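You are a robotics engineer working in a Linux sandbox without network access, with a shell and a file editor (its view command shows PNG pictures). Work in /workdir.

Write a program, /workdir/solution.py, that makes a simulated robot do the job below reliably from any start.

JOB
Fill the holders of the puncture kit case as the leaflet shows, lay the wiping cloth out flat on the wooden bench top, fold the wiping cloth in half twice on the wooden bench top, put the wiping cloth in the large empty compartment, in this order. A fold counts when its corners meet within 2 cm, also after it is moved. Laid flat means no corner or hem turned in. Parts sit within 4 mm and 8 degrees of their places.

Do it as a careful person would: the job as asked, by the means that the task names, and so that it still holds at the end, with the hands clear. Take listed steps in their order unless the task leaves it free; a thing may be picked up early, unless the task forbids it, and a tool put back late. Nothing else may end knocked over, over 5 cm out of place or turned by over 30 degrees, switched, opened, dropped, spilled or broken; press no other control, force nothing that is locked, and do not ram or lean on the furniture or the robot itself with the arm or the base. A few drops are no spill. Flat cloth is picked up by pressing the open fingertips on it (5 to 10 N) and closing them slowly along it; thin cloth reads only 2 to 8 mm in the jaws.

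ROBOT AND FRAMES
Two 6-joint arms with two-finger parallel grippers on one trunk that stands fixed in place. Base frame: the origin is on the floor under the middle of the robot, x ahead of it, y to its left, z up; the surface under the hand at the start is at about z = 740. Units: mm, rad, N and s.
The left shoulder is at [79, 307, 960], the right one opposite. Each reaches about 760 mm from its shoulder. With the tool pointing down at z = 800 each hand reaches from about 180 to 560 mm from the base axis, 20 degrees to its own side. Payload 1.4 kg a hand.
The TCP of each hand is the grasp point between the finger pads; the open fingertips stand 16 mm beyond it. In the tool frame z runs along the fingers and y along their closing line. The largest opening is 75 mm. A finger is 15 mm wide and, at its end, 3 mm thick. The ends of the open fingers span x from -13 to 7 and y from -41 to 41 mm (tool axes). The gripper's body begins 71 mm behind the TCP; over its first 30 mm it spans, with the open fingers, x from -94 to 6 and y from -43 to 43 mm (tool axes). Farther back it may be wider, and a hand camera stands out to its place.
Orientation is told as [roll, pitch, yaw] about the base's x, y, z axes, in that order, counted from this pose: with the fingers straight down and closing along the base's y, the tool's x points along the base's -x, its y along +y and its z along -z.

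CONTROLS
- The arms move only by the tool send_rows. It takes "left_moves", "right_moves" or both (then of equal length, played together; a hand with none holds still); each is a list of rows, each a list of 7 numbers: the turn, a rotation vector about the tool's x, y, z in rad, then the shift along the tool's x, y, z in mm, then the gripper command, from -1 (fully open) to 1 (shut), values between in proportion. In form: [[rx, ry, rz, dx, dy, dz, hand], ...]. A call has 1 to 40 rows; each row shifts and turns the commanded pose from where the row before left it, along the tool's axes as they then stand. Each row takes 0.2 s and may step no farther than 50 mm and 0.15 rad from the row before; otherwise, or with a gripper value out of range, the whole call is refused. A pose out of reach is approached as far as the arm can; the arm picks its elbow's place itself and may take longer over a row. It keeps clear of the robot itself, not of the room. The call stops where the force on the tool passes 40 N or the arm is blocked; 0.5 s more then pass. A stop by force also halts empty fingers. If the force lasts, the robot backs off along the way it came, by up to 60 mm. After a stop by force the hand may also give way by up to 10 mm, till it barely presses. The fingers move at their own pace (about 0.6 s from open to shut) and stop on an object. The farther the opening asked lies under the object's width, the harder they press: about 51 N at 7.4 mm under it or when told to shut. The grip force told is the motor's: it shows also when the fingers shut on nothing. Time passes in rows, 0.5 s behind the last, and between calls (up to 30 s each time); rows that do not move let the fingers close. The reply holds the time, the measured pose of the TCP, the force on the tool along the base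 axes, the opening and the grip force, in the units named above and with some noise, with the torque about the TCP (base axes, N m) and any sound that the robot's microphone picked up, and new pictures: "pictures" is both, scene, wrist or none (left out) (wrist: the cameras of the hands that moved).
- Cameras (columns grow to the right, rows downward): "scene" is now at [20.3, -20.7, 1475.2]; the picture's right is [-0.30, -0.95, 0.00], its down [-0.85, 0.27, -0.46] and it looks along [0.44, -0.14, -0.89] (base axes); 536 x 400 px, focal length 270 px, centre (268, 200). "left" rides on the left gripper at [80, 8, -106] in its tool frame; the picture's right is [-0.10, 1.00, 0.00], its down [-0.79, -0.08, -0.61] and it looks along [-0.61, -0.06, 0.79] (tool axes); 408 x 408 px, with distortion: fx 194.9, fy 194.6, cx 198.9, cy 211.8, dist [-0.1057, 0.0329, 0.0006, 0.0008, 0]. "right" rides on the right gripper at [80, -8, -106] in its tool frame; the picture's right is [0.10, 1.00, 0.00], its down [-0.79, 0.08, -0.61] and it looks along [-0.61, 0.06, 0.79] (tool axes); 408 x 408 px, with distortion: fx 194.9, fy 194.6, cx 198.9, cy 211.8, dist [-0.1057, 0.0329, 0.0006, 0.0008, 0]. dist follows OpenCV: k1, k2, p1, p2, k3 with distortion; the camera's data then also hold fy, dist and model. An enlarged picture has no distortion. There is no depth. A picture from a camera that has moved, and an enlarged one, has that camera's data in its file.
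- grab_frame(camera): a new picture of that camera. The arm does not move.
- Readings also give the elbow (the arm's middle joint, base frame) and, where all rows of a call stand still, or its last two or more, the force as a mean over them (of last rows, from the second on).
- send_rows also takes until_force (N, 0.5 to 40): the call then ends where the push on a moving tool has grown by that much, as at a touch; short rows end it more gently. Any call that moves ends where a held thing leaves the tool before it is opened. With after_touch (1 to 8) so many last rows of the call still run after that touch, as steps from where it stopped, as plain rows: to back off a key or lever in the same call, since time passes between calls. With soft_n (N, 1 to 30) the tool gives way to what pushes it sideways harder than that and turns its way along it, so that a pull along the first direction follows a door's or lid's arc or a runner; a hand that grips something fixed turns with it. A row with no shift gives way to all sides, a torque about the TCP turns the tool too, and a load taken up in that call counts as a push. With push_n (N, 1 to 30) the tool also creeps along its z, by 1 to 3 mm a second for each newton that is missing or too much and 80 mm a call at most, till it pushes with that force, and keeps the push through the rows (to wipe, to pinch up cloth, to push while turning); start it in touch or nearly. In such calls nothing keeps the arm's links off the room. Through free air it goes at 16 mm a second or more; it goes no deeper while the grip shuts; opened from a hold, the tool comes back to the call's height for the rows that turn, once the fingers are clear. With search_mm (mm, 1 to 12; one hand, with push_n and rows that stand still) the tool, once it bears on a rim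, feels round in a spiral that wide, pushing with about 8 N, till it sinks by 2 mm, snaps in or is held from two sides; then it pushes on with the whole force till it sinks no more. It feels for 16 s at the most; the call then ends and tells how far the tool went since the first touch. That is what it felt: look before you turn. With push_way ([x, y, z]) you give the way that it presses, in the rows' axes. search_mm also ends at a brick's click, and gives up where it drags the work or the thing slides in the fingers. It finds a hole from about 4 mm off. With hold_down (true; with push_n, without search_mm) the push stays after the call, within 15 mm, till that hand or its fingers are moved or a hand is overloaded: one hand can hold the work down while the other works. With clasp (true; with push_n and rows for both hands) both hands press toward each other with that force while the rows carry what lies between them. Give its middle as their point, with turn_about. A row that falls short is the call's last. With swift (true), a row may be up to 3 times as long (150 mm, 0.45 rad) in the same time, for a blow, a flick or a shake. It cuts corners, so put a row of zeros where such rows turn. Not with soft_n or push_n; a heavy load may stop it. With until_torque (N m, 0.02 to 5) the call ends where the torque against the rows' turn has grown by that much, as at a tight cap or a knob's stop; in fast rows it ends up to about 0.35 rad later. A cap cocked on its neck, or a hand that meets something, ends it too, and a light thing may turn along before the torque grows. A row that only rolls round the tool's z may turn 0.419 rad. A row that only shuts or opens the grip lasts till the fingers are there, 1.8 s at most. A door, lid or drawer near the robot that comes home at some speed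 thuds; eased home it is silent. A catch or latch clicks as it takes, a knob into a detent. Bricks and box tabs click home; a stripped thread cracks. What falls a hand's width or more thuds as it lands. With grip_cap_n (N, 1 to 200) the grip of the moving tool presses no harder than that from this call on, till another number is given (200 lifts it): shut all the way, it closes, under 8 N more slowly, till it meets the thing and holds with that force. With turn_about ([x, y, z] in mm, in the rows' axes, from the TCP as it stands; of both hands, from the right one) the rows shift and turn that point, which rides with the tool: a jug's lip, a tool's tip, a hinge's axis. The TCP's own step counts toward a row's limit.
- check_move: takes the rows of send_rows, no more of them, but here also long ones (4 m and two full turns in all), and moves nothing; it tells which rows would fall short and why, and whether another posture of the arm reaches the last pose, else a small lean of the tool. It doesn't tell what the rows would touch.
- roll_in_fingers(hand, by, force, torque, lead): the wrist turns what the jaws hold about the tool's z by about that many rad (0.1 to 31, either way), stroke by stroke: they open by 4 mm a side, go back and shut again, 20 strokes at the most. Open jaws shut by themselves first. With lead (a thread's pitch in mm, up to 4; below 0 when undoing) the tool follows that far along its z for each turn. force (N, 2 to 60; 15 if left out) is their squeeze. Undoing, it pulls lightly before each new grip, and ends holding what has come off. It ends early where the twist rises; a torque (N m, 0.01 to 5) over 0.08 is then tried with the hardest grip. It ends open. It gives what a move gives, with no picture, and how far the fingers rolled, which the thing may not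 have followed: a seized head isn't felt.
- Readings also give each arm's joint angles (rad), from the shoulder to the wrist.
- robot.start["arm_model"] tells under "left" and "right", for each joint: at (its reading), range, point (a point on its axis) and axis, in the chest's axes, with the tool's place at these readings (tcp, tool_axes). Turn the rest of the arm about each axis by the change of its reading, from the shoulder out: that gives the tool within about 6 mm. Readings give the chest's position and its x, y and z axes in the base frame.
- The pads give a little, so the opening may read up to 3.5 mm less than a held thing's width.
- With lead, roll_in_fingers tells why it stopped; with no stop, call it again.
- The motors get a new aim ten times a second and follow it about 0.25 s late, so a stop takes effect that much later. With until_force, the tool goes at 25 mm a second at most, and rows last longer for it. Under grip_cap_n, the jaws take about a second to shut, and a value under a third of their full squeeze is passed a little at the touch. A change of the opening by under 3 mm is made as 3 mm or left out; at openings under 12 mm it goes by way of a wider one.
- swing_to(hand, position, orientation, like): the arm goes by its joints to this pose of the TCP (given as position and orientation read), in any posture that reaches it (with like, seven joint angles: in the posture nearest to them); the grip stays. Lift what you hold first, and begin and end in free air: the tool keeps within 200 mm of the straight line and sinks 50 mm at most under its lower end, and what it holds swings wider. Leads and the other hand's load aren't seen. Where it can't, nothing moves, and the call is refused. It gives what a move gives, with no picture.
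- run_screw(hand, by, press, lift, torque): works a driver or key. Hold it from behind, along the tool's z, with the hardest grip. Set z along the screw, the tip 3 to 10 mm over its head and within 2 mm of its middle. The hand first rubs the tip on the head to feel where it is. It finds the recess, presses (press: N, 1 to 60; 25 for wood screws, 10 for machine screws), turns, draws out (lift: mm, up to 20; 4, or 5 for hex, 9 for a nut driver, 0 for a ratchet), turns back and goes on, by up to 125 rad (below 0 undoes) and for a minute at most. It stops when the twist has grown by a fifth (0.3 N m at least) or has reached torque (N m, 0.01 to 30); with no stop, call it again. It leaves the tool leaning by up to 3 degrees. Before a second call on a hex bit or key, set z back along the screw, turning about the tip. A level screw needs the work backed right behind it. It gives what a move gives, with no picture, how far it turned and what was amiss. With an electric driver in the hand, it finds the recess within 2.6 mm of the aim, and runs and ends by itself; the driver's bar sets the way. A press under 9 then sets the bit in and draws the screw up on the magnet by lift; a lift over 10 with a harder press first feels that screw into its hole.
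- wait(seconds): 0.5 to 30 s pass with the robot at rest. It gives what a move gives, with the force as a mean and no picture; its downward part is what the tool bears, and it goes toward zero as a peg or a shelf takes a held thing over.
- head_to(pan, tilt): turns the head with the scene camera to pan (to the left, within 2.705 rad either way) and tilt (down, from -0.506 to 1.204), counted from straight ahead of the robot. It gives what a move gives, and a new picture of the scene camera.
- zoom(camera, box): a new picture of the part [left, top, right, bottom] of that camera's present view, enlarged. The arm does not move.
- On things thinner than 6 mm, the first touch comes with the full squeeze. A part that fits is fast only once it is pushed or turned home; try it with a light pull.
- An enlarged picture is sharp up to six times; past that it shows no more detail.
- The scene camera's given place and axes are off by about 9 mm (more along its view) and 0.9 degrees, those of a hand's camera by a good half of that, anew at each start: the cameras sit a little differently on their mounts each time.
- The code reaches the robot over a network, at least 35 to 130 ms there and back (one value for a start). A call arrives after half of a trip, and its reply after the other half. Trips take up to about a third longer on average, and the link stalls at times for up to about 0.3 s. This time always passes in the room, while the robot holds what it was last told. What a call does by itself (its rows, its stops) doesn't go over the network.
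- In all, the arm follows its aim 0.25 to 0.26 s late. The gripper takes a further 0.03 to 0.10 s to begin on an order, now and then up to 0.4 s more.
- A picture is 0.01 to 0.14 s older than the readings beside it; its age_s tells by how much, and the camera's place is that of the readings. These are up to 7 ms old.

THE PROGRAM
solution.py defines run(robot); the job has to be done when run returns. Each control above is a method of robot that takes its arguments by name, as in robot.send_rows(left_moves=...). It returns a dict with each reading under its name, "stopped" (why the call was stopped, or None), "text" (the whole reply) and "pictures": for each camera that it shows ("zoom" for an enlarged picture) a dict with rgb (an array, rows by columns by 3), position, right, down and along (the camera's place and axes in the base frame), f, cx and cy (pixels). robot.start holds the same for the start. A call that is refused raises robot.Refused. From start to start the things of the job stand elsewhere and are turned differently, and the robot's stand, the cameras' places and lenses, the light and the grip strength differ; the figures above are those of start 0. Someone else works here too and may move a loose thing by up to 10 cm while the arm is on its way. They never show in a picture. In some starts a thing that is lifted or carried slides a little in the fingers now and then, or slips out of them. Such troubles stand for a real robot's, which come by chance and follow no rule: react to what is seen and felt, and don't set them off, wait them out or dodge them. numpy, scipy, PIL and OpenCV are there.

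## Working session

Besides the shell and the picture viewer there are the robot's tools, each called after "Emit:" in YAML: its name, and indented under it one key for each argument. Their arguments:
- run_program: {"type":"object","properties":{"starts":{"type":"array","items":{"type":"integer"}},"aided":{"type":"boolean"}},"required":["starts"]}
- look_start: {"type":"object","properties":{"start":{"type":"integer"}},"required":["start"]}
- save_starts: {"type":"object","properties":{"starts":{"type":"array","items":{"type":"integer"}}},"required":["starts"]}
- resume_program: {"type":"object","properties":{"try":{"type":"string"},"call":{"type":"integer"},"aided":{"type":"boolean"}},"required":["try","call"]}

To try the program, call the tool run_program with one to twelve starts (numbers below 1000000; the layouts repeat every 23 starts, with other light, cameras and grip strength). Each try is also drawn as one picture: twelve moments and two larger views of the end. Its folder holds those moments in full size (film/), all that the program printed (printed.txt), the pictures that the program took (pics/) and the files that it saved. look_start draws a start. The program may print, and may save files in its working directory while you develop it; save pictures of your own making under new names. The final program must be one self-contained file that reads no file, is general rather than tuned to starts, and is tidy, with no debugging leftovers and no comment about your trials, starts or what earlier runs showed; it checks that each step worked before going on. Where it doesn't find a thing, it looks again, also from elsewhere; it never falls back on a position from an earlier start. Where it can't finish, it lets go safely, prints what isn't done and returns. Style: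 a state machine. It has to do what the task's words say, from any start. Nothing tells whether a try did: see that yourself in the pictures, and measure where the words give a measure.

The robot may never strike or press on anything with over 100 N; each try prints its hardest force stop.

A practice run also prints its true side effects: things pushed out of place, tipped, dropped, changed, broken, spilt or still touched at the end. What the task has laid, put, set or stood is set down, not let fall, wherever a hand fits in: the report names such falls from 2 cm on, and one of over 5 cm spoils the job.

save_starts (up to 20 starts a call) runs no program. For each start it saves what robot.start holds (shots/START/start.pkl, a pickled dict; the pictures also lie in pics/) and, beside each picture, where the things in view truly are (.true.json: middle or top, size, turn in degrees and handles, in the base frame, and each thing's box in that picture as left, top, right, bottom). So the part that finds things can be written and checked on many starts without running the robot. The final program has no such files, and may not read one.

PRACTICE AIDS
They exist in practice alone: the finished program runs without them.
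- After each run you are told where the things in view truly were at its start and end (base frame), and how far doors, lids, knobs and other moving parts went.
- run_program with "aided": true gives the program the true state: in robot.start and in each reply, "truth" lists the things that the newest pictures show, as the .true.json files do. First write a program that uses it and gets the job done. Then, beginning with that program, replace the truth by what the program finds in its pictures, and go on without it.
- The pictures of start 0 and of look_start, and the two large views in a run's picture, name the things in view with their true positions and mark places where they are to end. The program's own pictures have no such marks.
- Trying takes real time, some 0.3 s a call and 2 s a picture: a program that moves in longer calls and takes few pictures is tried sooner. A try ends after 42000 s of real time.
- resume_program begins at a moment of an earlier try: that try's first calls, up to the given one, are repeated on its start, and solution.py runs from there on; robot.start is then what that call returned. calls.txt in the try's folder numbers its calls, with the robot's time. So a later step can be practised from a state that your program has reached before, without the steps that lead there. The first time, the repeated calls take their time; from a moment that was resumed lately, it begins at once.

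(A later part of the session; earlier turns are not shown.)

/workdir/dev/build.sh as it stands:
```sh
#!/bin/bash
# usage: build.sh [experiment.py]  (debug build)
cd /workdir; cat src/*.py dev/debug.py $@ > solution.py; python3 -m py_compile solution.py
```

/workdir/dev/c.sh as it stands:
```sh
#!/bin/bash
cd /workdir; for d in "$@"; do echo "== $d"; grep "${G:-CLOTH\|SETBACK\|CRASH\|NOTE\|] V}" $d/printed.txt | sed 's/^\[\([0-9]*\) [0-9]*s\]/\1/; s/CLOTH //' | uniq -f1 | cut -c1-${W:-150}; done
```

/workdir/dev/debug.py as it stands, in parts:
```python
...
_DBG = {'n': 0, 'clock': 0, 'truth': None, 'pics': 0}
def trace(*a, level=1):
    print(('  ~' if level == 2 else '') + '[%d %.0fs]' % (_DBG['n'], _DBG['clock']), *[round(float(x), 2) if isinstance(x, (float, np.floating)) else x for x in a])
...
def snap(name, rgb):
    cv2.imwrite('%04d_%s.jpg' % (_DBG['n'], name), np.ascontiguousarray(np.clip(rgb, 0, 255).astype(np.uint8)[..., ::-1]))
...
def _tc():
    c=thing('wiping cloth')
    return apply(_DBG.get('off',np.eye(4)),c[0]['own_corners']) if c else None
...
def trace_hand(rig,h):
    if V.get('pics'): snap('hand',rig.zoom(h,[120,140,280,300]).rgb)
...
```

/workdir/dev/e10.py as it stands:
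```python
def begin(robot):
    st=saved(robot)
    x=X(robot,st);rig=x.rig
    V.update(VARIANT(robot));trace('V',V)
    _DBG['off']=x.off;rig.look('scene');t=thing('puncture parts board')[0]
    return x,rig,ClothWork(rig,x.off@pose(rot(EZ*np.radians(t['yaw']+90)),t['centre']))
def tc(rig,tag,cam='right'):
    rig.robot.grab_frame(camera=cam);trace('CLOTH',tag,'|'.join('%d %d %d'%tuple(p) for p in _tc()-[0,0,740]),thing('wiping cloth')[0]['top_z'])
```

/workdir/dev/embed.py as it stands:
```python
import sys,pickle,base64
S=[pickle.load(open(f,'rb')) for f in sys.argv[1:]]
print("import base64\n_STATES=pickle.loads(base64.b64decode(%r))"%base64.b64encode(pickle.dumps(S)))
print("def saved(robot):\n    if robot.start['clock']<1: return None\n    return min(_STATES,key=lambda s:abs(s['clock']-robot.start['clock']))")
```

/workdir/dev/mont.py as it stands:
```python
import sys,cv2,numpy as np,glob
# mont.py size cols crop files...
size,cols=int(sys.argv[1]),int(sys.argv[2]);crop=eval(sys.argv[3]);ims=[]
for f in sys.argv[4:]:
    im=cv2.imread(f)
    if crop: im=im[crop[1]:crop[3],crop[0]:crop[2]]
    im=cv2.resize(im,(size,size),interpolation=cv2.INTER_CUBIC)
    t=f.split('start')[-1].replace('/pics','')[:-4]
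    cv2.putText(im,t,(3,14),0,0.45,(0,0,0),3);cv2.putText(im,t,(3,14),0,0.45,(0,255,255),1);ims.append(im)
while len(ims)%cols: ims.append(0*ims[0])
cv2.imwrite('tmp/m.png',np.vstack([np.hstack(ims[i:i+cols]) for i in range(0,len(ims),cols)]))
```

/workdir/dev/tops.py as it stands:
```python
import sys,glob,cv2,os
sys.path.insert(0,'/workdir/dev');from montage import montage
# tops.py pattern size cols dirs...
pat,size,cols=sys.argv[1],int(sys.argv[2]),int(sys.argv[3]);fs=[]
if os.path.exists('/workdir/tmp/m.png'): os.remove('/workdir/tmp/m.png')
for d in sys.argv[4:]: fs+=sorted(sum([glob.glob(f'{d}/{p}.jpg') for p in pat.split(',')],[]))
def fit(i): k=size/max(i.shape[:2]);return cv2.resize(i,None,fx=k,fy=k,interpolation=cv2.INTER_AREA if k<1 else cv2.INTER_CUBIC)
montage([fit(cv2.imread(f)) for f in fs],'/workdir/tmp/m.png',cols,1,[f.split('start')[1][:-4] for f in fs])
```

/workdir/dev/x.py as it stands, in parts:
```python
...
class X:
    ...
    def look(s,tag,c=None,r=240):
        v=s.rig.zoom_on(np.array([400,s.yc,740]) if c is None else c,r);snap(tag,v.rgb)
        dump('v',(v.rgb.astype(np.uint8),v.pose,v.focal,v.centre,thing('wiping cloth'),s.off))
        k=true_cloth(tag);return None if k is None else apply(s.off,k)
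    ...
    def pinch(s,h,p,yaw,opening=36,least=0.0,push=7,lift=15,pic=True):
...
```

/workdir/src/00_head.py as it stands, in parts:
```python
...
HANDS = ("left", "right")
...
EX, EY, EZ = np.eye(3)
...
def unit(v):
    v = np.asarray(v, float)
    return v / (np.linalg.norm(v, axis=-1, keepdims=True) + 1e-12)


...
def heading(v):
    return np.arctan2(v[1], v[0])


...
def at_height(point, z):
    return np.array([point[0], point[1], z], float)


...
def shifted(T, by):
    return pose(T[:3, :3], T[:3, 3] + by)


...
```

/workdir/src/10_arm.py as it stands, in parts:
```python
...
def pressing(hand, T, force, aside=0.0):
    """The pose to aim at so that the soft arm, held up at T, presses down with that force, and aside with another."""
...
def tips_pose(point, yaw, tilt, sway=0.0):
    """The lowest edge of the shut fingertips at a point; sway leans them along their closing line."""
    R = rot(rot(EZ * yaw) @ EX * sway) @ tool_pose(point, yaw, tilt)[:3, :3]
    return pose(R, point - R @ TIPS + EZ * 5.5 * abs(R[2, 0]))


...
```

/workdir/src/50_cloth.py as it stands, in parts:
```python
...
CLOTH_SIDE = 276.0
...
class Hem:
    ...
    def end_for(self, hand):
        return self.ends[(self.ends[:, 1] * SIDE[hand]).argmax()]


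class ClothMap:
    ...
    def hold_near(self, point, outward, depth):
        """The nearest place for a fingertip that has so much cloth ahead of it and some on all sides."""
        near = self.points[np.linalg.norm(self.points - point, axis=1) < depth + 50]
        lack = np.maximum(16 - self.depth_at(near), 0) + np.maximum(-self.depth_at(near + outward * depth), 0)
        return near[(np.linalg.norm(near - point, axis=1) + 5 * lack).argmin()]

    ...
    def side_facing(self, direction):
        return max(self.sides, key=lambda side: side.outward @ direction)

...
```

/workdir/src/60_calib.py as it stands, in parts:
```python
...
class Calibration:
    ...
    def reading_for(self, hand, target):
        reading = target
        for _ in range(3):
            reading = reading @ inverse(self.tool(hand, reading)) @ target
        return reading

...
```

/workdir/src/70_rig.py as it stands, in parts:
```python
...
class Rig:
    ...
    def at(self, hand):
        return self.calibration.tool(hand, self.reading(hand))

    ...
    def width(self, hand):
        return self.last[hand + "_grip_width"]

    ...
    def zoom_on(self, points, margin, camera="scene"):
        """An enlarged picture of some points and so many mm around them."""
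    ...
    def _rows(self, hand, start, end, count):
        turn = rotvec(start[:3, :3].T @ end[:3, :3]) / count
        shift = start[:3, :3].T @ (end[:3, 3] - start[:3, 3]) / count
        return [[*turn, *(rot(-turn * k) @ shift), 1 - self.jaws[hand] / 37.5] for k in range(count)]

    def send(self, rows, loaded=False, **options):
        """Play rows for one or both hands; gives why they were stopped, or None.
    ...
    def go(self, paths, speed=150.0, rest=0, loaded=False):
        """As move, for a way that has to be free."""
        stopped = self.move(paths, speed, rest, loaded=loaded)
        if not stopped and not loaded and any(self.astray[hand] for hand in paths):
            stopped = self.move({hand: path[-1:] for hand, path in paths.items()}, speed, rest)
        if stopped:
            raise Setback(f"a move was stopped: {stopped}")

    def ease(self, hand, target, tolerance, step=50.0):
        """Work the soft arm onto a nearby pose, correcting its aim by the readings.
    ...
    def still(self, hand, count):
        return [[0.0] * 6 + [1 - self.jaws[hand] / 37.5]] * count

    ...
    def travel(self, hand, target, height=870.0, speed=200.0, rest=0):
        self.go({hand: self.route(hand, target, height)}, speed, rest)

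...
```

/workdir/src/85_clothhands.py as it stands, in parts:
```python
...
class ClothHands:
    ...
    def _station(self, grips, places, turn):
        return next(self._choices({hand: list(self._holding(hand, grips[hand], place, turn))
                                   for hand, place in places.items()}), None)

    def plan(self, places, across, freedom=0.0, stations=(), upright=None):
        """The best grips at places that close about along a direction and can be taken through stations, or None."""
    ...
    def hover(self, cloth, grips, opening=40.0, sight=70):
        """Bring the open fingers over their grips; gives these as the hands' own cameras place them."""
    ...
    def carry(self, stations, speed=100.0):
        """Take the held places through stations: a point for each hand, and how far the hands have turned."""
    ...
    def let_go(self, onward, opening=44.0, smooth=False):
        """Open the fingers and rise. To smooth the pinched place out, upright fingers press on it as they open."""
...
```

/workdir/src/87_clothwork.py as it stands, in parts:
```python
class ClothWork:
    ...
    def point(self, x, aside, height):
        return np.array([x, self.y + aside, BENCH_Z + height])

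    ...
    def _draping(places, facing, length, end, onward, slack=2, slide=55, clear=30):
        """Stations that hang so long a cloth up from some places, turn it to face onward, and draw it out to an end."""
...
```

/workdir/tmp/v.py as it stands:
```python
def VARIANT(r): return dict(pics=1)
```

View /workdir/tmp/m.png

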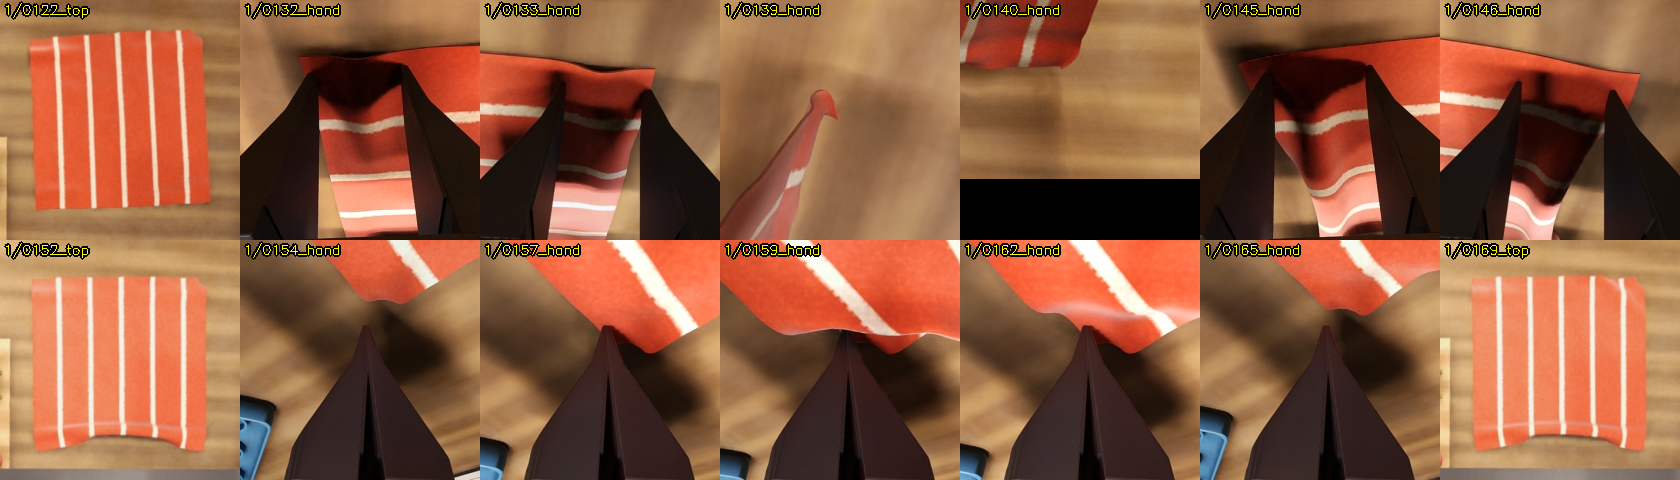

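```bash
cd /workdir && cat > tmp/e.py <<'E'
def shake(rig,ways,swift):
    rows={h:[[0,0,0,*(rig.aim[h][:3,:3].T@d),1] for d in ways]+rig.still(h,5) for h in HANDS}
    trace('CLOTH shake',rig.send(rows,loaded=True,**({'swift':True} if swift else {})),[rig.width(h) for h in HANDS])
    rig.robot.wait(seconds=1);tc(rig,'hang');k=_tc();snap('hand',rig.zoom_on(k[1],50).rgb)
def main(robot):
    x,rig,w=begin(robot);H=w.hands
    cloth=w.look();hem=cloth.side_facing(-EX)
    places={h:cloth.hold_near(hem.end_for(h),hem.outward,27) for h in HANDS}
    st=w._draping(places,-np.cross(unit(places['left']-places['right']),EZ),CLOTH_SIDE-42,w.point(272,0,0),-EX,2,60)
    H.pinch(H.hover(cloth,H.plan(places,hem.outward,0.3,st[2::5])))
    H.carry(st[:2]);rig.robot.wait(seconds=1);tc(rig,'hang')
    shake(rig,[EX*48,-EX*48]*4,False)
    shake(rig,[EX*48,EX*48,-EX*48,-EX*48]*3,False)
    shake(rig,[EX*100,-EX*100]*4,True)
    shake(rig,[EX*140,0*EX,-EX*140,0*EX]*3,True)
    shake(rig,[EZ*140,0*EX,-EZ*140,0*EX]*3,True)
    H.carry(st[2:]);tc(rig,'laid');H.let_go(-EX)
    cloth=w.look();hem=cloth.side_facing(EX)
    places={h:cloth.hold_near(hem.end_for(h),hem.outward,12) for h in HANDS}
    g=H.hover(cloth,H.plan(places,hem.outward,1.5),10.)
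    T={h:g[h].tool for h in HANDS}
    rig.go({h:[shifted(T[h],EZ*7)] for h in HANDS},60,rest=1)
    rig.go({h:[pressing(h,T[h],5)] for h in HANDS},50,rest=1,loaded=True)
    T={h:shifted(T[h],hem.outward*60) for h in HANDS}
    rig.go({h:[pressing(h,T[h],5)] for h in HANDS},50,rest=1,loaded=True)
    for h in HANDS: trace_hand(rig,h)
    rig.go({h:[shifted(rig.at(h),EZ*30)] for h in HANDS},60);w.look()
E
dev/build.sh dev/x.py tmp/st.py tmp/v.py dev/e10.py tmp/e.py
```

```text
(no output)
```

Emit:
resume_program:
  try: "057_start1"
  call: 112
  aided: true

```text
start 1: the program ran to its end; ended at 266 s after 67 calls; force stops 0; side effects: wiping cloth is still touched; picture: runs/059_start1/film.png
truly, at the start (base frame, mm): puncture kit case middle [389.0, -122.0, 751.0], turned 118.0 degrees; tyre lever middle [337.0, 268.0, 755.0], turned -74.0 degrees; tyre lever middle [330.0, 153.0, 755.0], turned -90.0 degrees; gas cartridge middle [330.0, 197.0, 760.0], turned -90.0 degrees; gas cartridge middle [330.0, 107.0, 760.0], turned -90.0 degrees; patch tin middle [200.0, 114.0, 760.0], turned -90.0 degrees; spoke key middle [200.0, 184.0, 757.0], turned -90.0 degrees; glue bottle middle [225.0, 242.0, 775.0], turned -52.0 degrees; wiping cloth middle [610.0, 237.0, 761.0], its own corners [[646.0, 266.0, 741.0], [678.0, 196.0, 741.0], [530.0, 184.0, 741.0], [574.0, 355.0, 741.0]], 32% lying open; wooden bench top top [540.0, -250.0, 740.0], turned -90.0 degrees; large empty compartment top [304.0, -167.0, 744.0], turned 118.0 degrees; puncture parts board middle [270.0, 175.0, 746.0], turned -90.0 degrees
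truly, at the end (base frame, mm): puncture kit case middle [396.0, -542.0, 751.0], turned 119.0 degrees; tyre lever middle [330.0, 153.0, 755.0], turned -90.0 degrees; gas cartridge middle [330.0, 197.0, 760.0], turned -90.0 degrees; gas cartridge middle [330.0, 107.0, 760.0], turned -90.0 degrees; patch tin middle [200.0, 114.0, 760.0], turned -90.0 degrees; spoke key middle [200.0, 184.0, 757.0], turned -90.0 degrees; glue bottle middle [225.0, 242.0, 775.0], turned -52.0 degrees; wiping cloth middle [398.0, -104.0, 741.0], its own corners [[524.0, 42.0, 741.0], [533.0, -218.0, 741.0], [275.0, -247.0, 741.0], [251.0, 24.0, 741.0]], 99% lying open; wooden bench top top [540.0, -250.0, 740.0], turned -90.0 degrees; large empty compartment top [312.0, -589.0, 744.0], turned 119.0 degrees; puncture parts board middle [270.0, 175.0, 746.0], turned -90.0 degrees; puncture kit leaflet middle [844.0, -132.0, 873.0], turned -88.0 degrees
```

```bash
cd /workdir && G='CLOTH\|SETBACK\|pinch\|CRASH\|NOTE\|hems' dev/c.sh runs/059* | cut -c1-200; python3 dev/tops.py '*top,*hand' 240 7 runs/059*
```

```text
== runs/059_start1
122 75 u 1.7 1.00 top 9 563 41 1|565 -218 1|304 -244 5|292 32 1
136 pinch left -1.52 0.08 2.1
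136 pinch right 1.62 0.08 2.7
139 hang 392 36 35|391 -226 38|401 -239 248|391 24 251 1022.0
140 shake None [2.1, 2.7]
142 hang 405 34 32|407 -228 38|403 -240 249|395 26 249 1020.0
144 NOTE send_rows {'left hand out of reach, approached as far as the arm can': 'row 2 (row 2: joint 4 at its end (1 is at the shoulder); short by 35.
144 shake left hand out of reach, approached as far as the arm can: row 2 (row 2: joint 4 at its end (1 is at the shoulder); short by 35.0 mm and 0.0 
146 hang 442 22 33|500 -234 42|504 -240 253|460 22 249 1021.0
148 NOTE send_rows {'left hand out of reach, approached as far as the arm can': 'row 1 (row 1: joint 4 at its end (1 is at the shoulder); short by 97.
148 shake left hand out of reach, approached as far as the arm can: row 1 (row 1: joint 4 at its end (1 is at the shoulder); short by 97.0 mm and 0.0 
150 hang 467 31 32|502 -228 38|505 -240 248|462 23 249 1020.0
152 NOTE send_rows {'left hand out of reach, approached as far as the arm can': 'row 1 (row 1: joint 4 at its end (1 is at the shoulder); short by 134
152 shake left hand out of reach, approached as far as the arm can: row 1 (row 1: joint 4 at its end (1 is at the shoulder); short by 134.0 mm and 0.0
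154 hang 475 33 36|508 -225 38|509 -239 249|469 22 251 1023.0
156 NOTE send_rows {'left hand out of reach, approached as far as the arm can': 'row 1 (row 1: joint 4 at its end (1 is at the shoulder); short by 137
156 shake left hand out of reach, approached as far as the arm can: row 1 (row 1: joint 4 at its end (1 is at the shoulder); short by 137.0 mm and 0.0
158 hang 468 34 36|508 -224 38|509 -239 249|465 24 252 1024.0
161 laid 510 40 1|498 -223 1|266 -229 2|262 35 1 763.0
171 67 u 2.8 0.91 top 24 508 39 1|498 -223 1|261 -226 1|250 31 1
179 NOTE send_rows {'left hand out of reach, approached as far as the arm can': "row 5 (row 5: the arm can't take that pose from this posture; short b
CRASH Setback("a move was stopped: left hand out of reach, approached as far as the arm can: row 5 (row 5: the arm can't take that pose from this post
```

View /workdir/tmp/m.png

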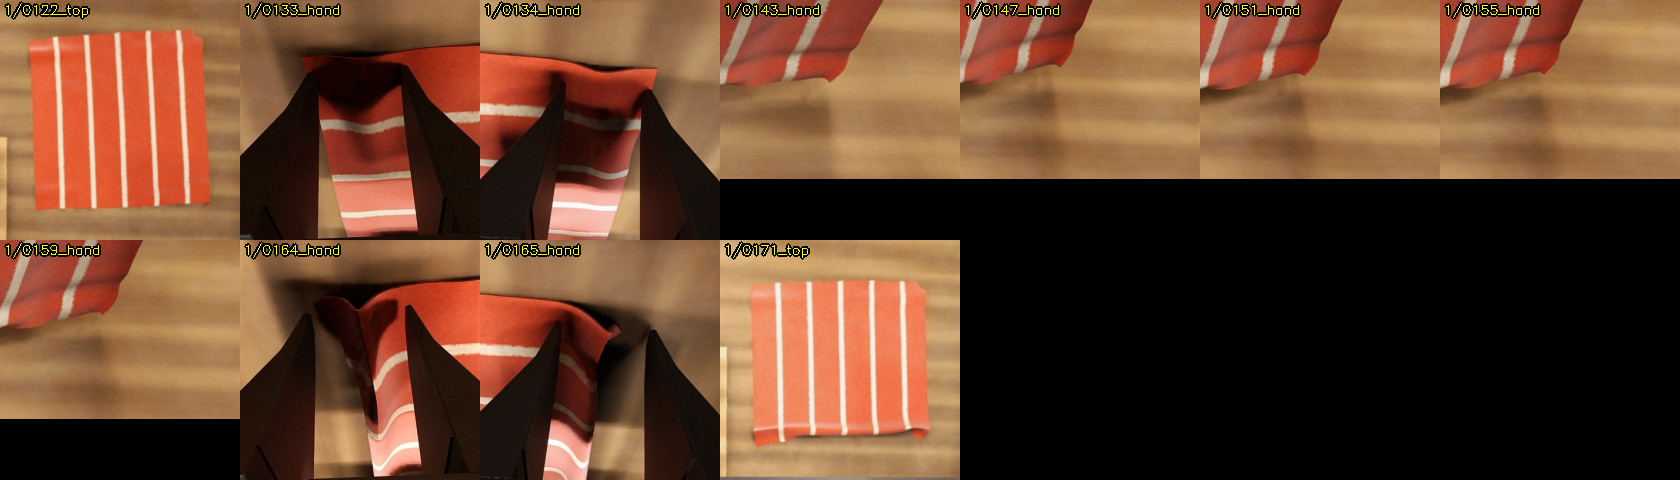

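```bash
cd /workdir && python3 - <<'E'
s=open('tmp/e.py').read()
a=s.index('def shake');b=s.index('def main')
s=s[:a]+'''def shake(rig,H,st,a,b,n,pause,swift,times=3):
    P,turn=st;m=np.mean(list(P.values()),0)
    S=[H._station(H.grips,{h:p+[q[0]-m[0],0,q[1]] for h,p in P.items()},turn) for q in (a,b)]
    rig.go({h:[S[0][h].tool] for h in HANDS},100,loaded=True)
    rows={}
    for h in HANDS:
        A,B=rig.aim[h],rig.calibration.reading_for(h,S[1][h].tool)
        rows[h]=(rig._rows(h,A,B,n)+rig.still(h,pause)+rig._rows(h,B,A,n)+rig.still(h,pause))*times+rig.still(h,3)
    t=_DBG['clock']
    trace('CLOTH shake',rig.send(rows,loaded=True,**({'swift':True} if swift else {})),[rig.width(h) for h in HANDS],len(rows[h]),_DBG['clock']-t)
    rig.robot.wait(seconds=2);tc(rig,'hang');k=_tc();snap('hand',rig.zoom_on(k[1],50).rgb)
'''+s[b:]
a=s.index('    shake(rig,[EX*48,-EX');b=s.index('    H.carry(st[2:])')
s=s[:a]+'''    shake(rig,H,st[1],(420,0),(330,0),2,0,True)
    shake(rig,H,st[1],(420,0),(320,0),1,0,True,5)
    shake(rig,H,st[1],(440,0),(305,0),1,1,True)
    shake(rig,H,st[1],(350,0),(350,120),1,1,True)
    shake(rig,H,st[1],(400,-20),(330,90),1,0,True,5)
'''+s[b:]
s=s.replace('hem.outward,1.5','hem.outward,0.3')
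open('tmp/e.py','w').write(s)
E
dev/build.sh dev/x.py tmp/st.py tmp/v.py dev/e10.py tmp/e.py
```

```text
(no output)
```

Emit:
resume_program:
  try: "057_start1"
  call: 112
  aided: true

```text
start 1: the program ran to its end; ended at 288 s after 72 calls; force stops 0; side effects: wiping cloth is still touched; picture: runs/060_start1/film.png
truly, at the start (base frame, mm): puncture kit case middle [389.0, -122.0, 751.0], turned 118.0 degrees; tyre lever middle [337.0, 268.0, 755.0], turned -74.0 degrees; tyre lever middle [330.0, 153.0, 755.0], turned -90.0 degrees; gas cartridge middle [330.0, 197.0, 760.0], turned -90.0 degrees; gas cartridge middle [330.0, 107.0, 760.0], turned -90.0 degrees; patch tin middle [200.0, 114.0, 760.0], turned -90.0 degrees; spoke key middle [200.0, 184.0, 757.0], turned -90.0 degrees; glue bottle middle [225.0, 242.0, 775.0], turned -52.0 degrees; wiping cloth middle [610.0, 237.0, 761.0], its own corners [[646.0, 266.0, 741.0], [678.0, 196.0, 741.0], [530.0, 184.0, 741.0], [574.0, 355.0, 741.0]], 32% lying open; wooden bench top top [540.0, -250.0, 740.0], turned -90.0 degrees; large empty compartment top [304.0, -167.0, 744.0], turned 118.0 degrees; puncture parts board middle [270.0, 175.0, 746.0], turned -90.0 degrees
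truly, at the end (base frame, mm): puncture kit case middle [396.0, -542.0, 751.0], turned 119.0 degrees; tyre lever middle [330.0, 153.0, 755.0], turned -90.0 degrees; gas cartridge middle [330.0, 197.0, 760.0], turned -90.0 degrees; gas cartridge middle [330.0, 107.0, 760.0], turned -90.0 degrees; patch tin middle [200.0, 114.0, 760.0], turned -90.0 degrees; spoke key middle [200.0, 184.0, 757.0], turned -90.0 degrees; glue bottle middle [225.0, 242.0, 775.0], turned -52.0 degrees; wiping cloth middle [399.0, -101.0, 742.0], its own corners [[529.0, 43.0, 741.0], [529.0, -219.0, 740.0], [305.0, -241.0, 741.0], [253.0, 28.0, 742.0]], 96% lying open; wooden bench top top [540.0, -250.0, 740.0], turned -90.0 degrees; large empty compartment top [312.0, -589.0, 744.0], turned 119.0 degrees; puncture parts board middle [270.0, 175.0, 746.0], turned -90.0 degrees; puncture kit leaflet middle [844.0, -132.0, 873.0], turned -88.0 degrees
```

```bash
cd /workdir && G='CLOTH\|SETBACK\|pinch\|CRASH\|NOTE\|hems' dev/c.sh runs/060* | cut -c1-200; python3 dev/tops.py '*top,*hand' 240 7 runs/060*; grep -h NOTE runs/059*/printed.txt | tail -1; sed -n 1,93p src/10_arm.py
```

```text
== runs/060_start1
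122 75 u 1.7 1.00 top 9 563 41 1|565 -218 1|304 -244 5|292 32 1
136 pinch left -1.52 0.08 2.1
136 pinch right 1.62 0.08 2.7
139 hang 398 34 32|397 -228 37|405 -238 247|392 23 248 1019.0
141 shake None [2.1, 2.7] 15 3.6
143 hang 429 36 37|409 -223 38|417 -237 248|410 25 253 1024.0
146 shake None [2.1, 2.7] 13 3.2
148 hang 429 35 34|418 -224 36|421 -239 247|411 27 250 1021.0
151 shake None [2.1, 2.7] 15 3.6
153 hang 433 40 32|424 -224 28|438 -238 242|436 29 248 1019.0
156 shake None [2.1, 2.7] 15 3.6
158 hang 346 33 28|342 -231 29|345 -240 243|343 25 245 1016.0
161 shake None [2.1, 2.7] 13 3.1
163 hang 402 33 7|405 -231 14|403 -236 228|397 31 224 996.0
166 laid 512 39 1|495 -224 1|281 -228 1|266 35 1 765.0
176 66 u 2.7 0.89 top 25 512 38 1|495 -224 1|283 -230 1|250 33 1
184 NOTE send_rows {'left hand out of reach, approached as far as the arm can': "row 5 (row 5: the arm can't take that pose from this posture; short b
CRASH Setback("a move was stopped: left hand out of reach, approached as far as the arm can: row 5 (row 5: the arm can't take that pose from this post
[179 266s] NOTE send_rows {'left hand out of reach, approached as far as the arm can': "row 5 (row 5: the arm can't take that pose from this posture; short by 8.0 mm and 0.0 rad)"}

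# ----------------------------------------------------------------------------- the arms

DOWN = np.diag([-1.0, 1.0, -1.0])
SIDE = {"left": 1, "right": -1}
ARM_BASE = {hand: np.array([60.0, 300.0 * side, 960.0]) for hand, side in SIDE.items()}
LINKS = np.array([[0, 0, 0], [20, 0, 0], [0, 0, 264], [245, 0, 60], [74, 0, 0], [0, 0, 0]], float)
JOINT_AXES = (EZ, EY, EY, EY, EZ, EX)
FLANGE = pose(rot(EY * np.pi / 2), [166.3, 0, -44])
WRIST = inverse(FLANGE)[:3, 3]
JOINT_RANGE = np.array([[-2.5, 2.5], [-1.53, 2.05], [-1.12, 1.48],
                        [-1.53, 1.53], [-1.53, 1.53], [-2.05, 2.05]])
JOINT_STIFFNESS = np.array([80, 80, 80, 12, 10, 10]) * 1000.0
DECK = np.array([[x, y, 890.0] for x in (-70, 158) for y in (-415, 415)])  # carries the arms
CAMERA = np.array([80.0, 0.0, -106.0])
FINGERTIP = np.array([7.0, 1.7, 15.5])  # in the tool frame, y counted from the pad
TIPS = np.array([1.5, 0.0, 16.0])  # between the ends of the fingers
FINGER = [np.array([[7, 0, 16], [7, 3.2, 16], [-4, 0, 16], [-4, 3.2, 16],
                    [6, 0, -17], [6, 10.5, -17], [-38, 0, -17], [-38, 10.5, -17]], float),
          np.array([[6, 0, -17], [6, 10.5, -17], [-38, 0, -17], [-38, 10.5, -17],
                    [6, 0, -68], [6, 32, -68], [-80, 0, -68], [-80, 32, -68]], float)]
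PALM = np.array([[x, y, z] for x in (-94, 6) for y in (-50, 50) for z in (-62, -125)], float)
# One side of the wrist, the camera and a finger: middle, radius, whether it moves with the finger
HAND_BALLS = np.concatenate([np.linspace(*ends, 7) for ends in (
    ([-44, 0, -130, 40, 0], [-44, 0, -200, 50, 0]), ([-62, 0, -165, 8, 0], [-79, 32, -87, 8, 0]),
    ([49, 24, -102, 5, 0], [93, 14, -122, 5, 0]), ([0, -3, 16, 5, 1], [1, 20, -60, 5, 1]),
    ([-11, -1, -13, 10, 1], [-87, 15, -65, 10, 1]))])


def link_frames(hand, q, links=LINKS):
    """The frames of an arm's six links and of its tool."""
    frames = [pose(np.eye(3), ARM_BASE[hand])]
    for axis, angle, link in zip(JOINT_AXES, q, links):
        frames.append(frames[-1] @ pose(rot(axis * angle), link))
    return frames[1:] + [frames[-1] @ FLANGE]


def joints(hand, T):
    """Joint angles for a tool pose; beyond reach, those of the stretched arm."""
    wrist = apply(T, WRIST) - ARM_BASE[hand]
    swing = heading(wrist)
    axes = rot(-EZ * swing) @ T[:3, :3]
    yaw, pitch = np.arcsin(np.clip(axes[1, 2], -1, 1)), np.arctan2(-axes[2, 2], axes[0, 2])
    if pitch < -np.pi / 2:
        pitch += 2 * np.pi
    out = np.hypot(wrist[0], wrist[1]) - 74 * np.cos(pitch) - 20
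    up = wrist[2] + 74 * np.sin(pitch)
    upper, fore = 264.0, np.hypot(245, 60)
    bend = np.arccos(np.clip((out ** 2 + up ** 2 - upper ** 2 - fore ** 2) / (2 * upper * fore), -1, 1))
    shoulder = np.arctan2(out, up) - np.arctan2(fore * np.sin(bend), upper + fore * np.cos(bend))
    elbow = bend + np.arctan2(60, 245) - np.pi / 2
    rest = (rot(EY * pitch) @ rot(EZ * yaw)).T @ axes
    return np.array([swing, shoulder, elbow, pitch - shoulder - elbow, yaw,
                     np.arctan2(rest[2, 1], rest[1, 1])])


def joint_margin(hand, T):
    q = joints(hand, T)
    return min((q - JOINT_RANGE[:, 0]).min(), (JOINT_RANGE[:, 1] - q).min())


def hand_balls(T, opening):
    side = HAND_BALLS[:, :3] + HAND_BALLS[:, 4:] * EY * opening / 2
    return apply(T, [side, side * [1, -1, 1]])


def deck_margin(T, opening=75.0):
    """About how many mm a hand may come nearer to the deck and the arms' bases on it."""
    x, _, z = hand_balls(T, opening).T
    beyond = np.array([x - 162, np.abs(z - 825.5) - 33.5])
    gaps = np.hypot(*np.maximum(beyond, 0)) + np.minimum(beyond.max(0), 0) - HAND_BALLS[:, 3:4]
    return min(gaps.min(), np.linalg.norm((np.abs(apply(T, WRIST)) - ARM_BASE["left"])[:2]) - 115)


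def arms_gap(left, right, opening=45.0):
    """About how far the two arms stay apart with their tools at these poses."""
    toward = heading(left[:3, 3] - right[:3, 3])
    turn, rise = np.mgrid[-1.2:1.3:0.2, -0.9:1:0.15].reshape(2, -1)
    normals = np.array([np.cos(toward + turn) * np.cos(rise), np.sin(toward + turn) * np.cos(rise), np.sin(rise)])
    gaps, spines = 0, []
    for hand, T in zip(HANDS, (left, right)):
        gaps = gaps + (SIDE[hand] * hand_balls(T, opening) @ normals - HAND_BALLS[:, 3:4]).min((0, 1))
        knots = [f[:3, 3] for f in link_frames(hand, joints(hand, T))[2:5]]
        spines.append(np.r_[np.linspace(knots[:-1], knots[1:], 6).reshape(-1, 3), [apply(T, CAMERA)]])
    radii = np.r_[np.full(12, 77), 40]
    return min(gaps.max(), (np.linalg.norm(spines[0][:, None] - spines[1], axis=-1) - radii - radii[:, None]).min())


def reach_margin(hand, T):
    """How far the joints are from their limits, or the hand from the deck; negative if out of reach."""
    return min(joint_margin(hand, T), deck_margin(T) / 100)
```

View /workdir/tmp/m.png

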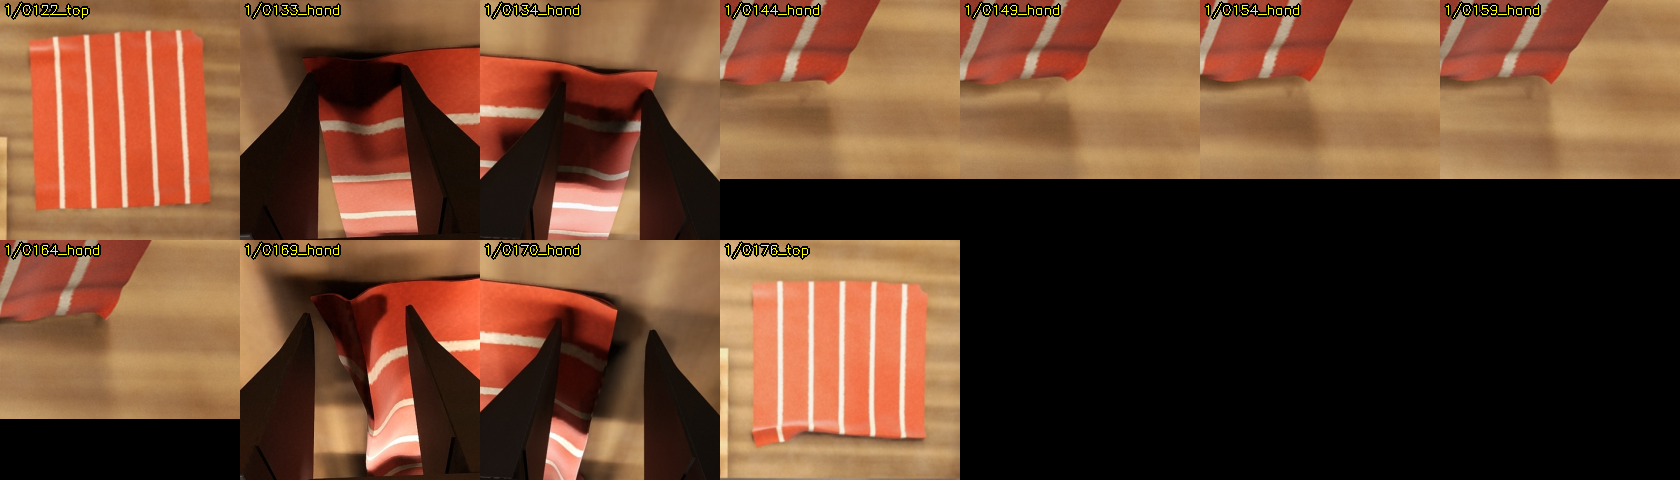

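```bash
cd /workdir && python3 dev/mont.py 500 3 '(120,120,300,300)' runs/058_start1/0139_hand.jpg runs/058_start1/0140_hand.jpg runs/060_start1/0164_hand.jpg; python3 - <<'E'
import cv2,numpy as np
a=cv2.imread('tmp/m.png');b=[cv2.resize(cv2.imread('runs/058_start1/%s_hand.jpg'%n)[0:220,100:320],(500,500),interpolation=cv2.INTER_CUBIC) for n in ('0154','0157','0165')]
cv2.imwrite('tmp/m.png',np.vstack([a,np.hstack(b)]))
E
```

```text
(no output)
```

View /workdir/tmp/m.png

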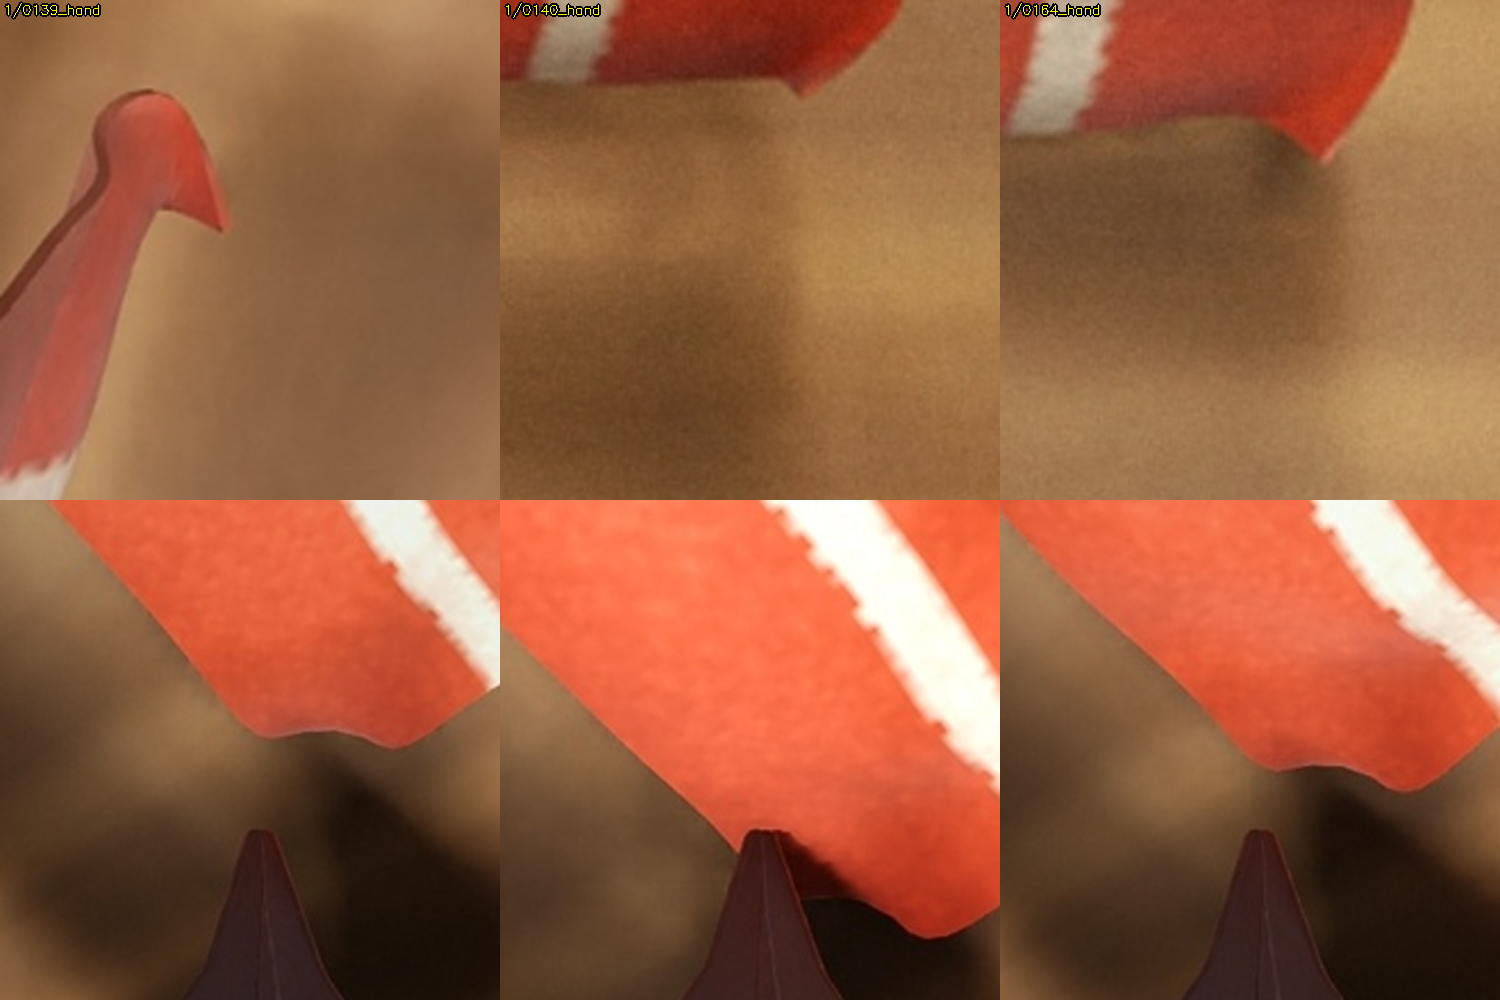

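```bash
cd /workdir && cat > tmp/e.py <<'E'
def main(robot):
    x,rig,w=begin(robot);H=w.hands;h='right';rig.jaws[h]=0.
    cloth=w.look();d=unit(EX-EY)
    for inset,force,far in ((0,3,30),(0,9,30),(6,9,40),(-4,9,30),(0,20,30)):
        tc(rig,'before','scene');k=_tc()
        if np.linalg.norm(k[0]-k[1])>268: break
        T=tips_pose(at_height(k[1]-d*inset,742),heading(d),0.4)
        rig.travel(h,shifted(T,EZ*30),780.);rig.go({h:[shifted(T,EZ*9)]},60);rig.ease(h,shifted(T,EZ*8),1.5)
        rig.go({h:[pressing(h,T,force)]},50,rest=1,loaded=True);trace_hand(rig,h)
        rig.go({h:[pressing(h,shifted(T,-d*far),force,-d*force*0.5)]},40,rest=1,loaded=True);trace_hand(rig,h);tc(rig,'slid in')
        rig.go({h:[pressing(h,shifted(T,d*5),3,d*1.5)]},40,rest=1,loaded=True)
        rig.go({h:[shifted(T,EZ*30)]},60);trace_hand(rig,h)
    w.look()
E
dev/build.sh dev/x.py tmp/st.py tmp/v.py dev/e10.py tmp/e.py
```

```text
(no output)
```

Emit:
resume_program:
  try: "057_start1"
  call: 112
  aided: true

```text
start 1: the program ran to its end; ended at 257 s after 79 calls; force stops 0; side effects: none; picture: runs/061_start1/film.png
truly, at the start (base frame, mm): puncture kit case middle [389.0, -122.0, 751.0], turned 118.0 degrees; tyre lever middle [337.0, 268.0, 755.0], turned -74.0 degrees; tyre lever middle [330.0, 153.0, 755.0], turned -90.0 degrees; gas cartridge middle [330.0, 197.0, 760.0], turned -90.0 degrees; gas cartridge middle [330.0, 107.0, 760.0], turned -90.0 degrees; patch tin middle [200.0, 114.0, 760.0], turned -90.0 degrees; spoke key middle [200.0, 184.0, 757.0], turned -90.0 degrees; glue bottle middle [225.0, 242.0, 775.0], turned -52.0 degrees; wiping cloth middle [610.0, 237.0, 761.0], its own corners [[646.0, 266.0, 741.0],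 [678.0, 196.0, 741.0], [530.0, 184.0, 741.0], [574.0, 355.0, 741.0]], 32% lying open; wooden bench top top [540.0, -250.0, 740.0], turned -90.0 degrees; large empty compartment top [304.0, -167.0, 744.0], turned 118.0 degrees; puncture parts board middle [270.0, 175.0, 746.0], turned -90.0 degrees
truly, at the end (base frame, mm): puncture kit case middle [396.0, -542.0, 751.0], turned 119.0 degrees; tyre lever middle [337.0, 268.0, 755.0], turned -74.0 degrees; tyre lever middle [330.0, 153.0, 755.0], turned -90.0 degrees; gas cartridge middle [330.0, 197.0, 760.0], turned -90.0 degrees; gas cartridge middle [330.0, 107.0, 760.0], turned -90.0 degrees; patch tin middle [200.0, 114.0, 760.0], turned -90.0 degrees; spoke key middle [200.0, 184.0, 757.0], turned -90.0 degrees; glue bottle middle [225.0, 242.0, 775.0], turned -52.0 degrees; wiping cloth middle [450.0, -115.0, 741.0], its own corners [[569.0, 38.0, 741.0], [597.0, -231.0, 741.0], [328.0, -266.0, 745.0], [299.0, 9.0, 741.0]], 100% lying open; wooden bench top top [540.0, -250.0, 740.0], turned -90.0 degrees; large empty compartment top [312.0, -589.0, 744.0], turned 119.0 degrees; puncture parts board middle [270.0, 175.0, 746.0], turned -90.0 degrees
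```

```bash
cd /workdir && G='CLOTH\|SETBACK\|pinch\|CRASH\|NOTE\|hems' dev/c.sh runs/061* | cut -c1-200; python3 dev/tops.py '*top,*hand' 220 8 runs/061*
```

```text
== runs/061_start1
122 75 u 1.7 1.00 top 9 563 41 1|565 -218 1|304 -244 5|292 32 1
123 before 563 41 1|565 -218 1|304 -244 5|292 32 1 749.0
133 slid in 563 41 1|548 -198 1|304 -244 5|292 32 1 759.0
137 before 566 41 1|573 -223 1|309 -247 5|295 27 1 750.0
145 slid in 566 41 1|550 -194 1|309 -247 5|295 27 1 760.0
149 before 570 37 1|580 -225 1|316 -254 5|299 21 1 750.0
157 slid in 570 37 1|558 -197 1|316 -254 5|299 21 1 761.0
161 before 573 36 1|587 -229 1|322 -258 5|302 16 1 750.0
170 slid in 573 36 1|562 -206 0|322 -258 5|302 16 1 760.0
174 before 576 34 1|590 -231 1|327 -262 5|305 13 1 749.0
184 slid in 576 34 1|566 -198 1|328 -263 5|305 13 1 760.0
191 75 u 1.0 1.00 top 9 579 33 1|606 -235 1|337 -269 5|309 6 1
```

View /workdir/tmp/m.png

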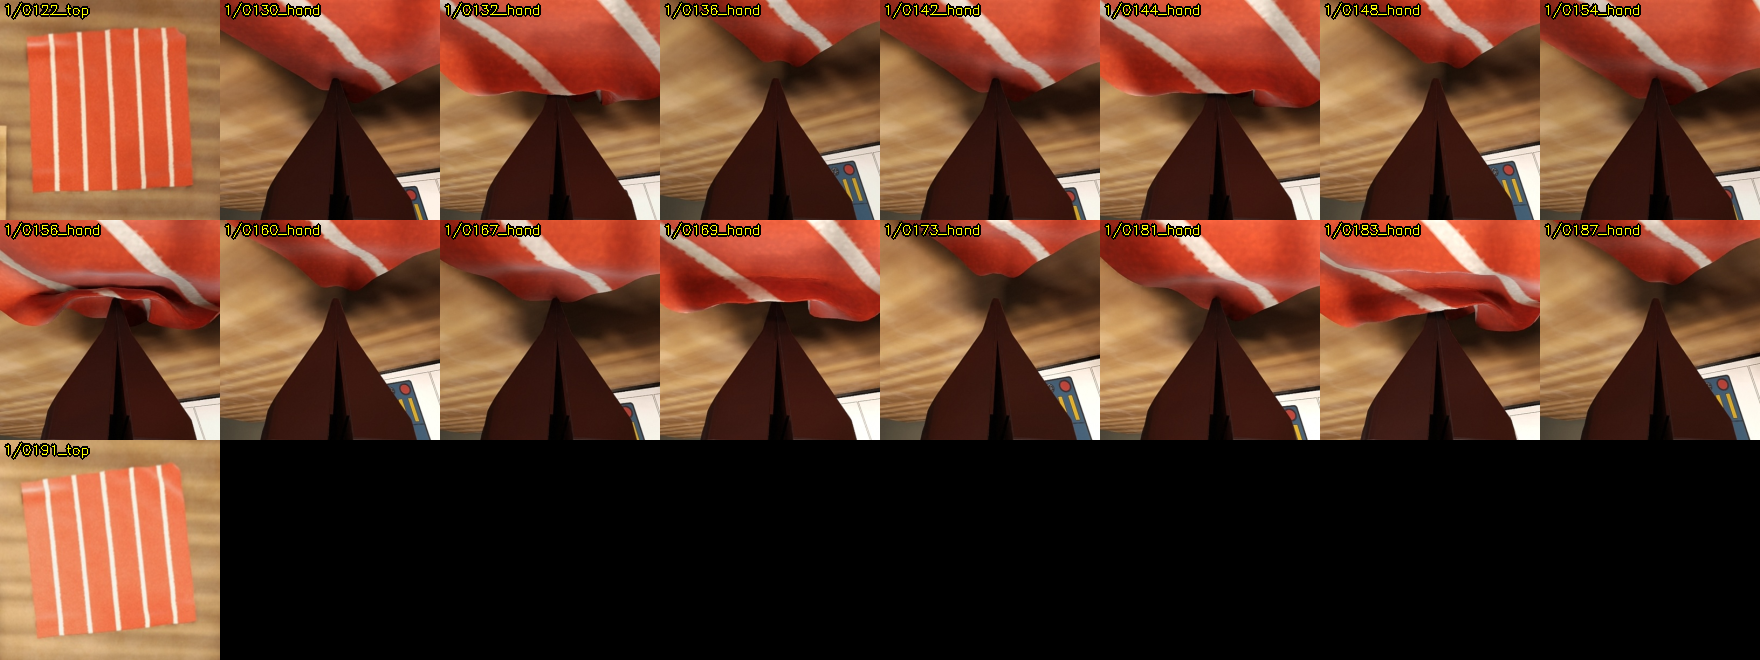

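```bash
cd /workdir && cat > tmp/e.py <<'E'
def main(robot):
    x,rig,w=begin(robot);H=w.hands;h='right';rig.jaws[h]=0.
    cloth=w.look();d=unit(EX-EY)
    for inset,force,far in ((0,22,0),(0,22,-15),(0,22,15),(0,22,30),(0,22,30),(6,22,30),(-5,22,30)):
        k=_tc()
        T=tips_pose(at_height(k[1]-d*inset+np.cross(EZ,d)*-3,742),heading(d),0.4)
        rig.travel(h,shifted(T,EZ*30),780.);rig.go({h:[shifted(T,EZ*9)]},60);rig.ease(h,shifted(T,EZ*8),1.5)
        rig.go({h:[pressing(h,T,force)]},50,rest=1,loaded=True);trace_hand(rig,h)
        rig.go({h:[pressing(h,shifted(T,-d*far),force,-d*force*0.5*np.sign(far))]},40,rest=1,loaded=True)
        if far>0: rig.go({h:[pressing(h,shifted(T,-d*far),3),pressing(h,T,3)]},40,rest=1,loaded=True)
        rig.go({h:[shifted(rig.at(h),EZ*20)]},60,rest=1);trace_hand(rig,h)
        k=_tc();trace('CLOTH',inset,force,far,np.linalg.norm(k[1]-k[[0,2]],axis=1))
    w.look()
E
python3 dev/embed.py runs/057_start7/0115_s0.pkl > tmp/st.py
dev/build.sh dev/x.py tmp/st.py tmp/v.py dev/e10.py tmp/e.py
```

```text
(no output)
```

Emit:
resume_program:
  try: "057_start7"
  call: 115
  aided: true

```text
start 7: the program ran to its end; ended at 331 s after 86 calls; force stops 0; side effects: none; picture: runs/062_start7/film.png
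truly, at the start (base frame, mm): puncture kit case middle [450.0, -86.0, 751.0], turned -94.0 degrees; tyre lever middle [369.0, 239.0, 755.0], turned -90.0 degrees; tyre lever middle [370.0, 149.0, 755.0], turned -90.0 degrees; gas cartridge middle [370.0, 193.0, 760.0], turned -90.0 degrees; gas cartridge middle [370.0, 103.0, 760.0], turned -90.0 degrees; patch tin middle [240.0, 110.0, 760.0], turned -90.0 degrees; spoke key middle [240.0, 180.0, 757.0], turned -90.0 degrees; glue bottle middle [265.0, 233.0, 775.0], turned 167.0 degrees; wiping cloth middle [622.0, 235.0, 752.0], its own corners [[654.0, 244.0, 743.0], [671.0, 186.0, 741.0], [503.0, 199.0, 743.0], [598.0, 364.0, 742.0]], 33% lying open; wooden bench top top [590.0, -250.0, 740.0], turned -90.0 degrees; large empty compartment top [546.0, -92.0, 744.0], turned -94.0 degrees; puncture parts board middle [310.0, 171.0, 746.0], turned -90.0 degrees
truly, at the end (base frame, mm): puncture kit case middle [399.0, -484.0, 751.0], turned -93.0 degrees; tyre lever middle [369.0, 239.0, 755.0], turned -90.0 degrees; tyre lever middle [370.0, 149.0, 755.0], turned -90.0 degrees; gas cartridge middle [370.0, 193.0, 760.0], turned -90.0 degrees; gas cartridge middle [370.0, 103.0, 760.0], turned -90.0 degrees; patch tin middle [240.0, 110.0, 760.0], turned -90.0 degrees; spoke key middle [240.0, 180.0, 757.0], turned -90.0 degrees; glue bottle middle [265.0, 233.0, 775.0], turned 167.0 degrees; wiping cloth middle [466.0, -139.0, 742.0], its own corners [[593.0, 3.0, 741.0], [593.0, -225.0, 741.0], [343.0, -289.0, 743.0], [323.0, -12.0, 741.0]], 95% lying open; wooden bench top top [590.0, -250.0, 740.0], turned -90.0 degrees; large empty compartment top [495.0, -490.0, 744.0], turned -93.0 degrees; puncture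 parts board middle [310.0, 171.0, 746.0], turned -90.0 degrees
```

```bash
cd /workdir && G='CLOTH\|SETBACK\|pinch\|CRASH\|NOTE\|hems' dev/c.sh runs/062* | cut -c1-200; python3 dev/tops.py '*top,*hand' 220 8 runs/062*
```

```text
== runs/062_start7
125 75 u 1.6 0.99 top 13 554 42 1|565 -215 1|308 -252 3|288 24 1
133 0 22 0 [260.03 254.29]
143 0 22 -15 [263.01 256.23]
153 0 22 15 [254.   259.25]
163 0 22 30 [248.   258.61]
177 0 22 30 [242.01 259.67]
187 6 22 30 [234.   257.62]
197 -5 22 30 [228.   258.07]
201 72 u 2.0 0.95 top 23 594 6 1|596 -221 1|346 -286 3|324 -9 1
```

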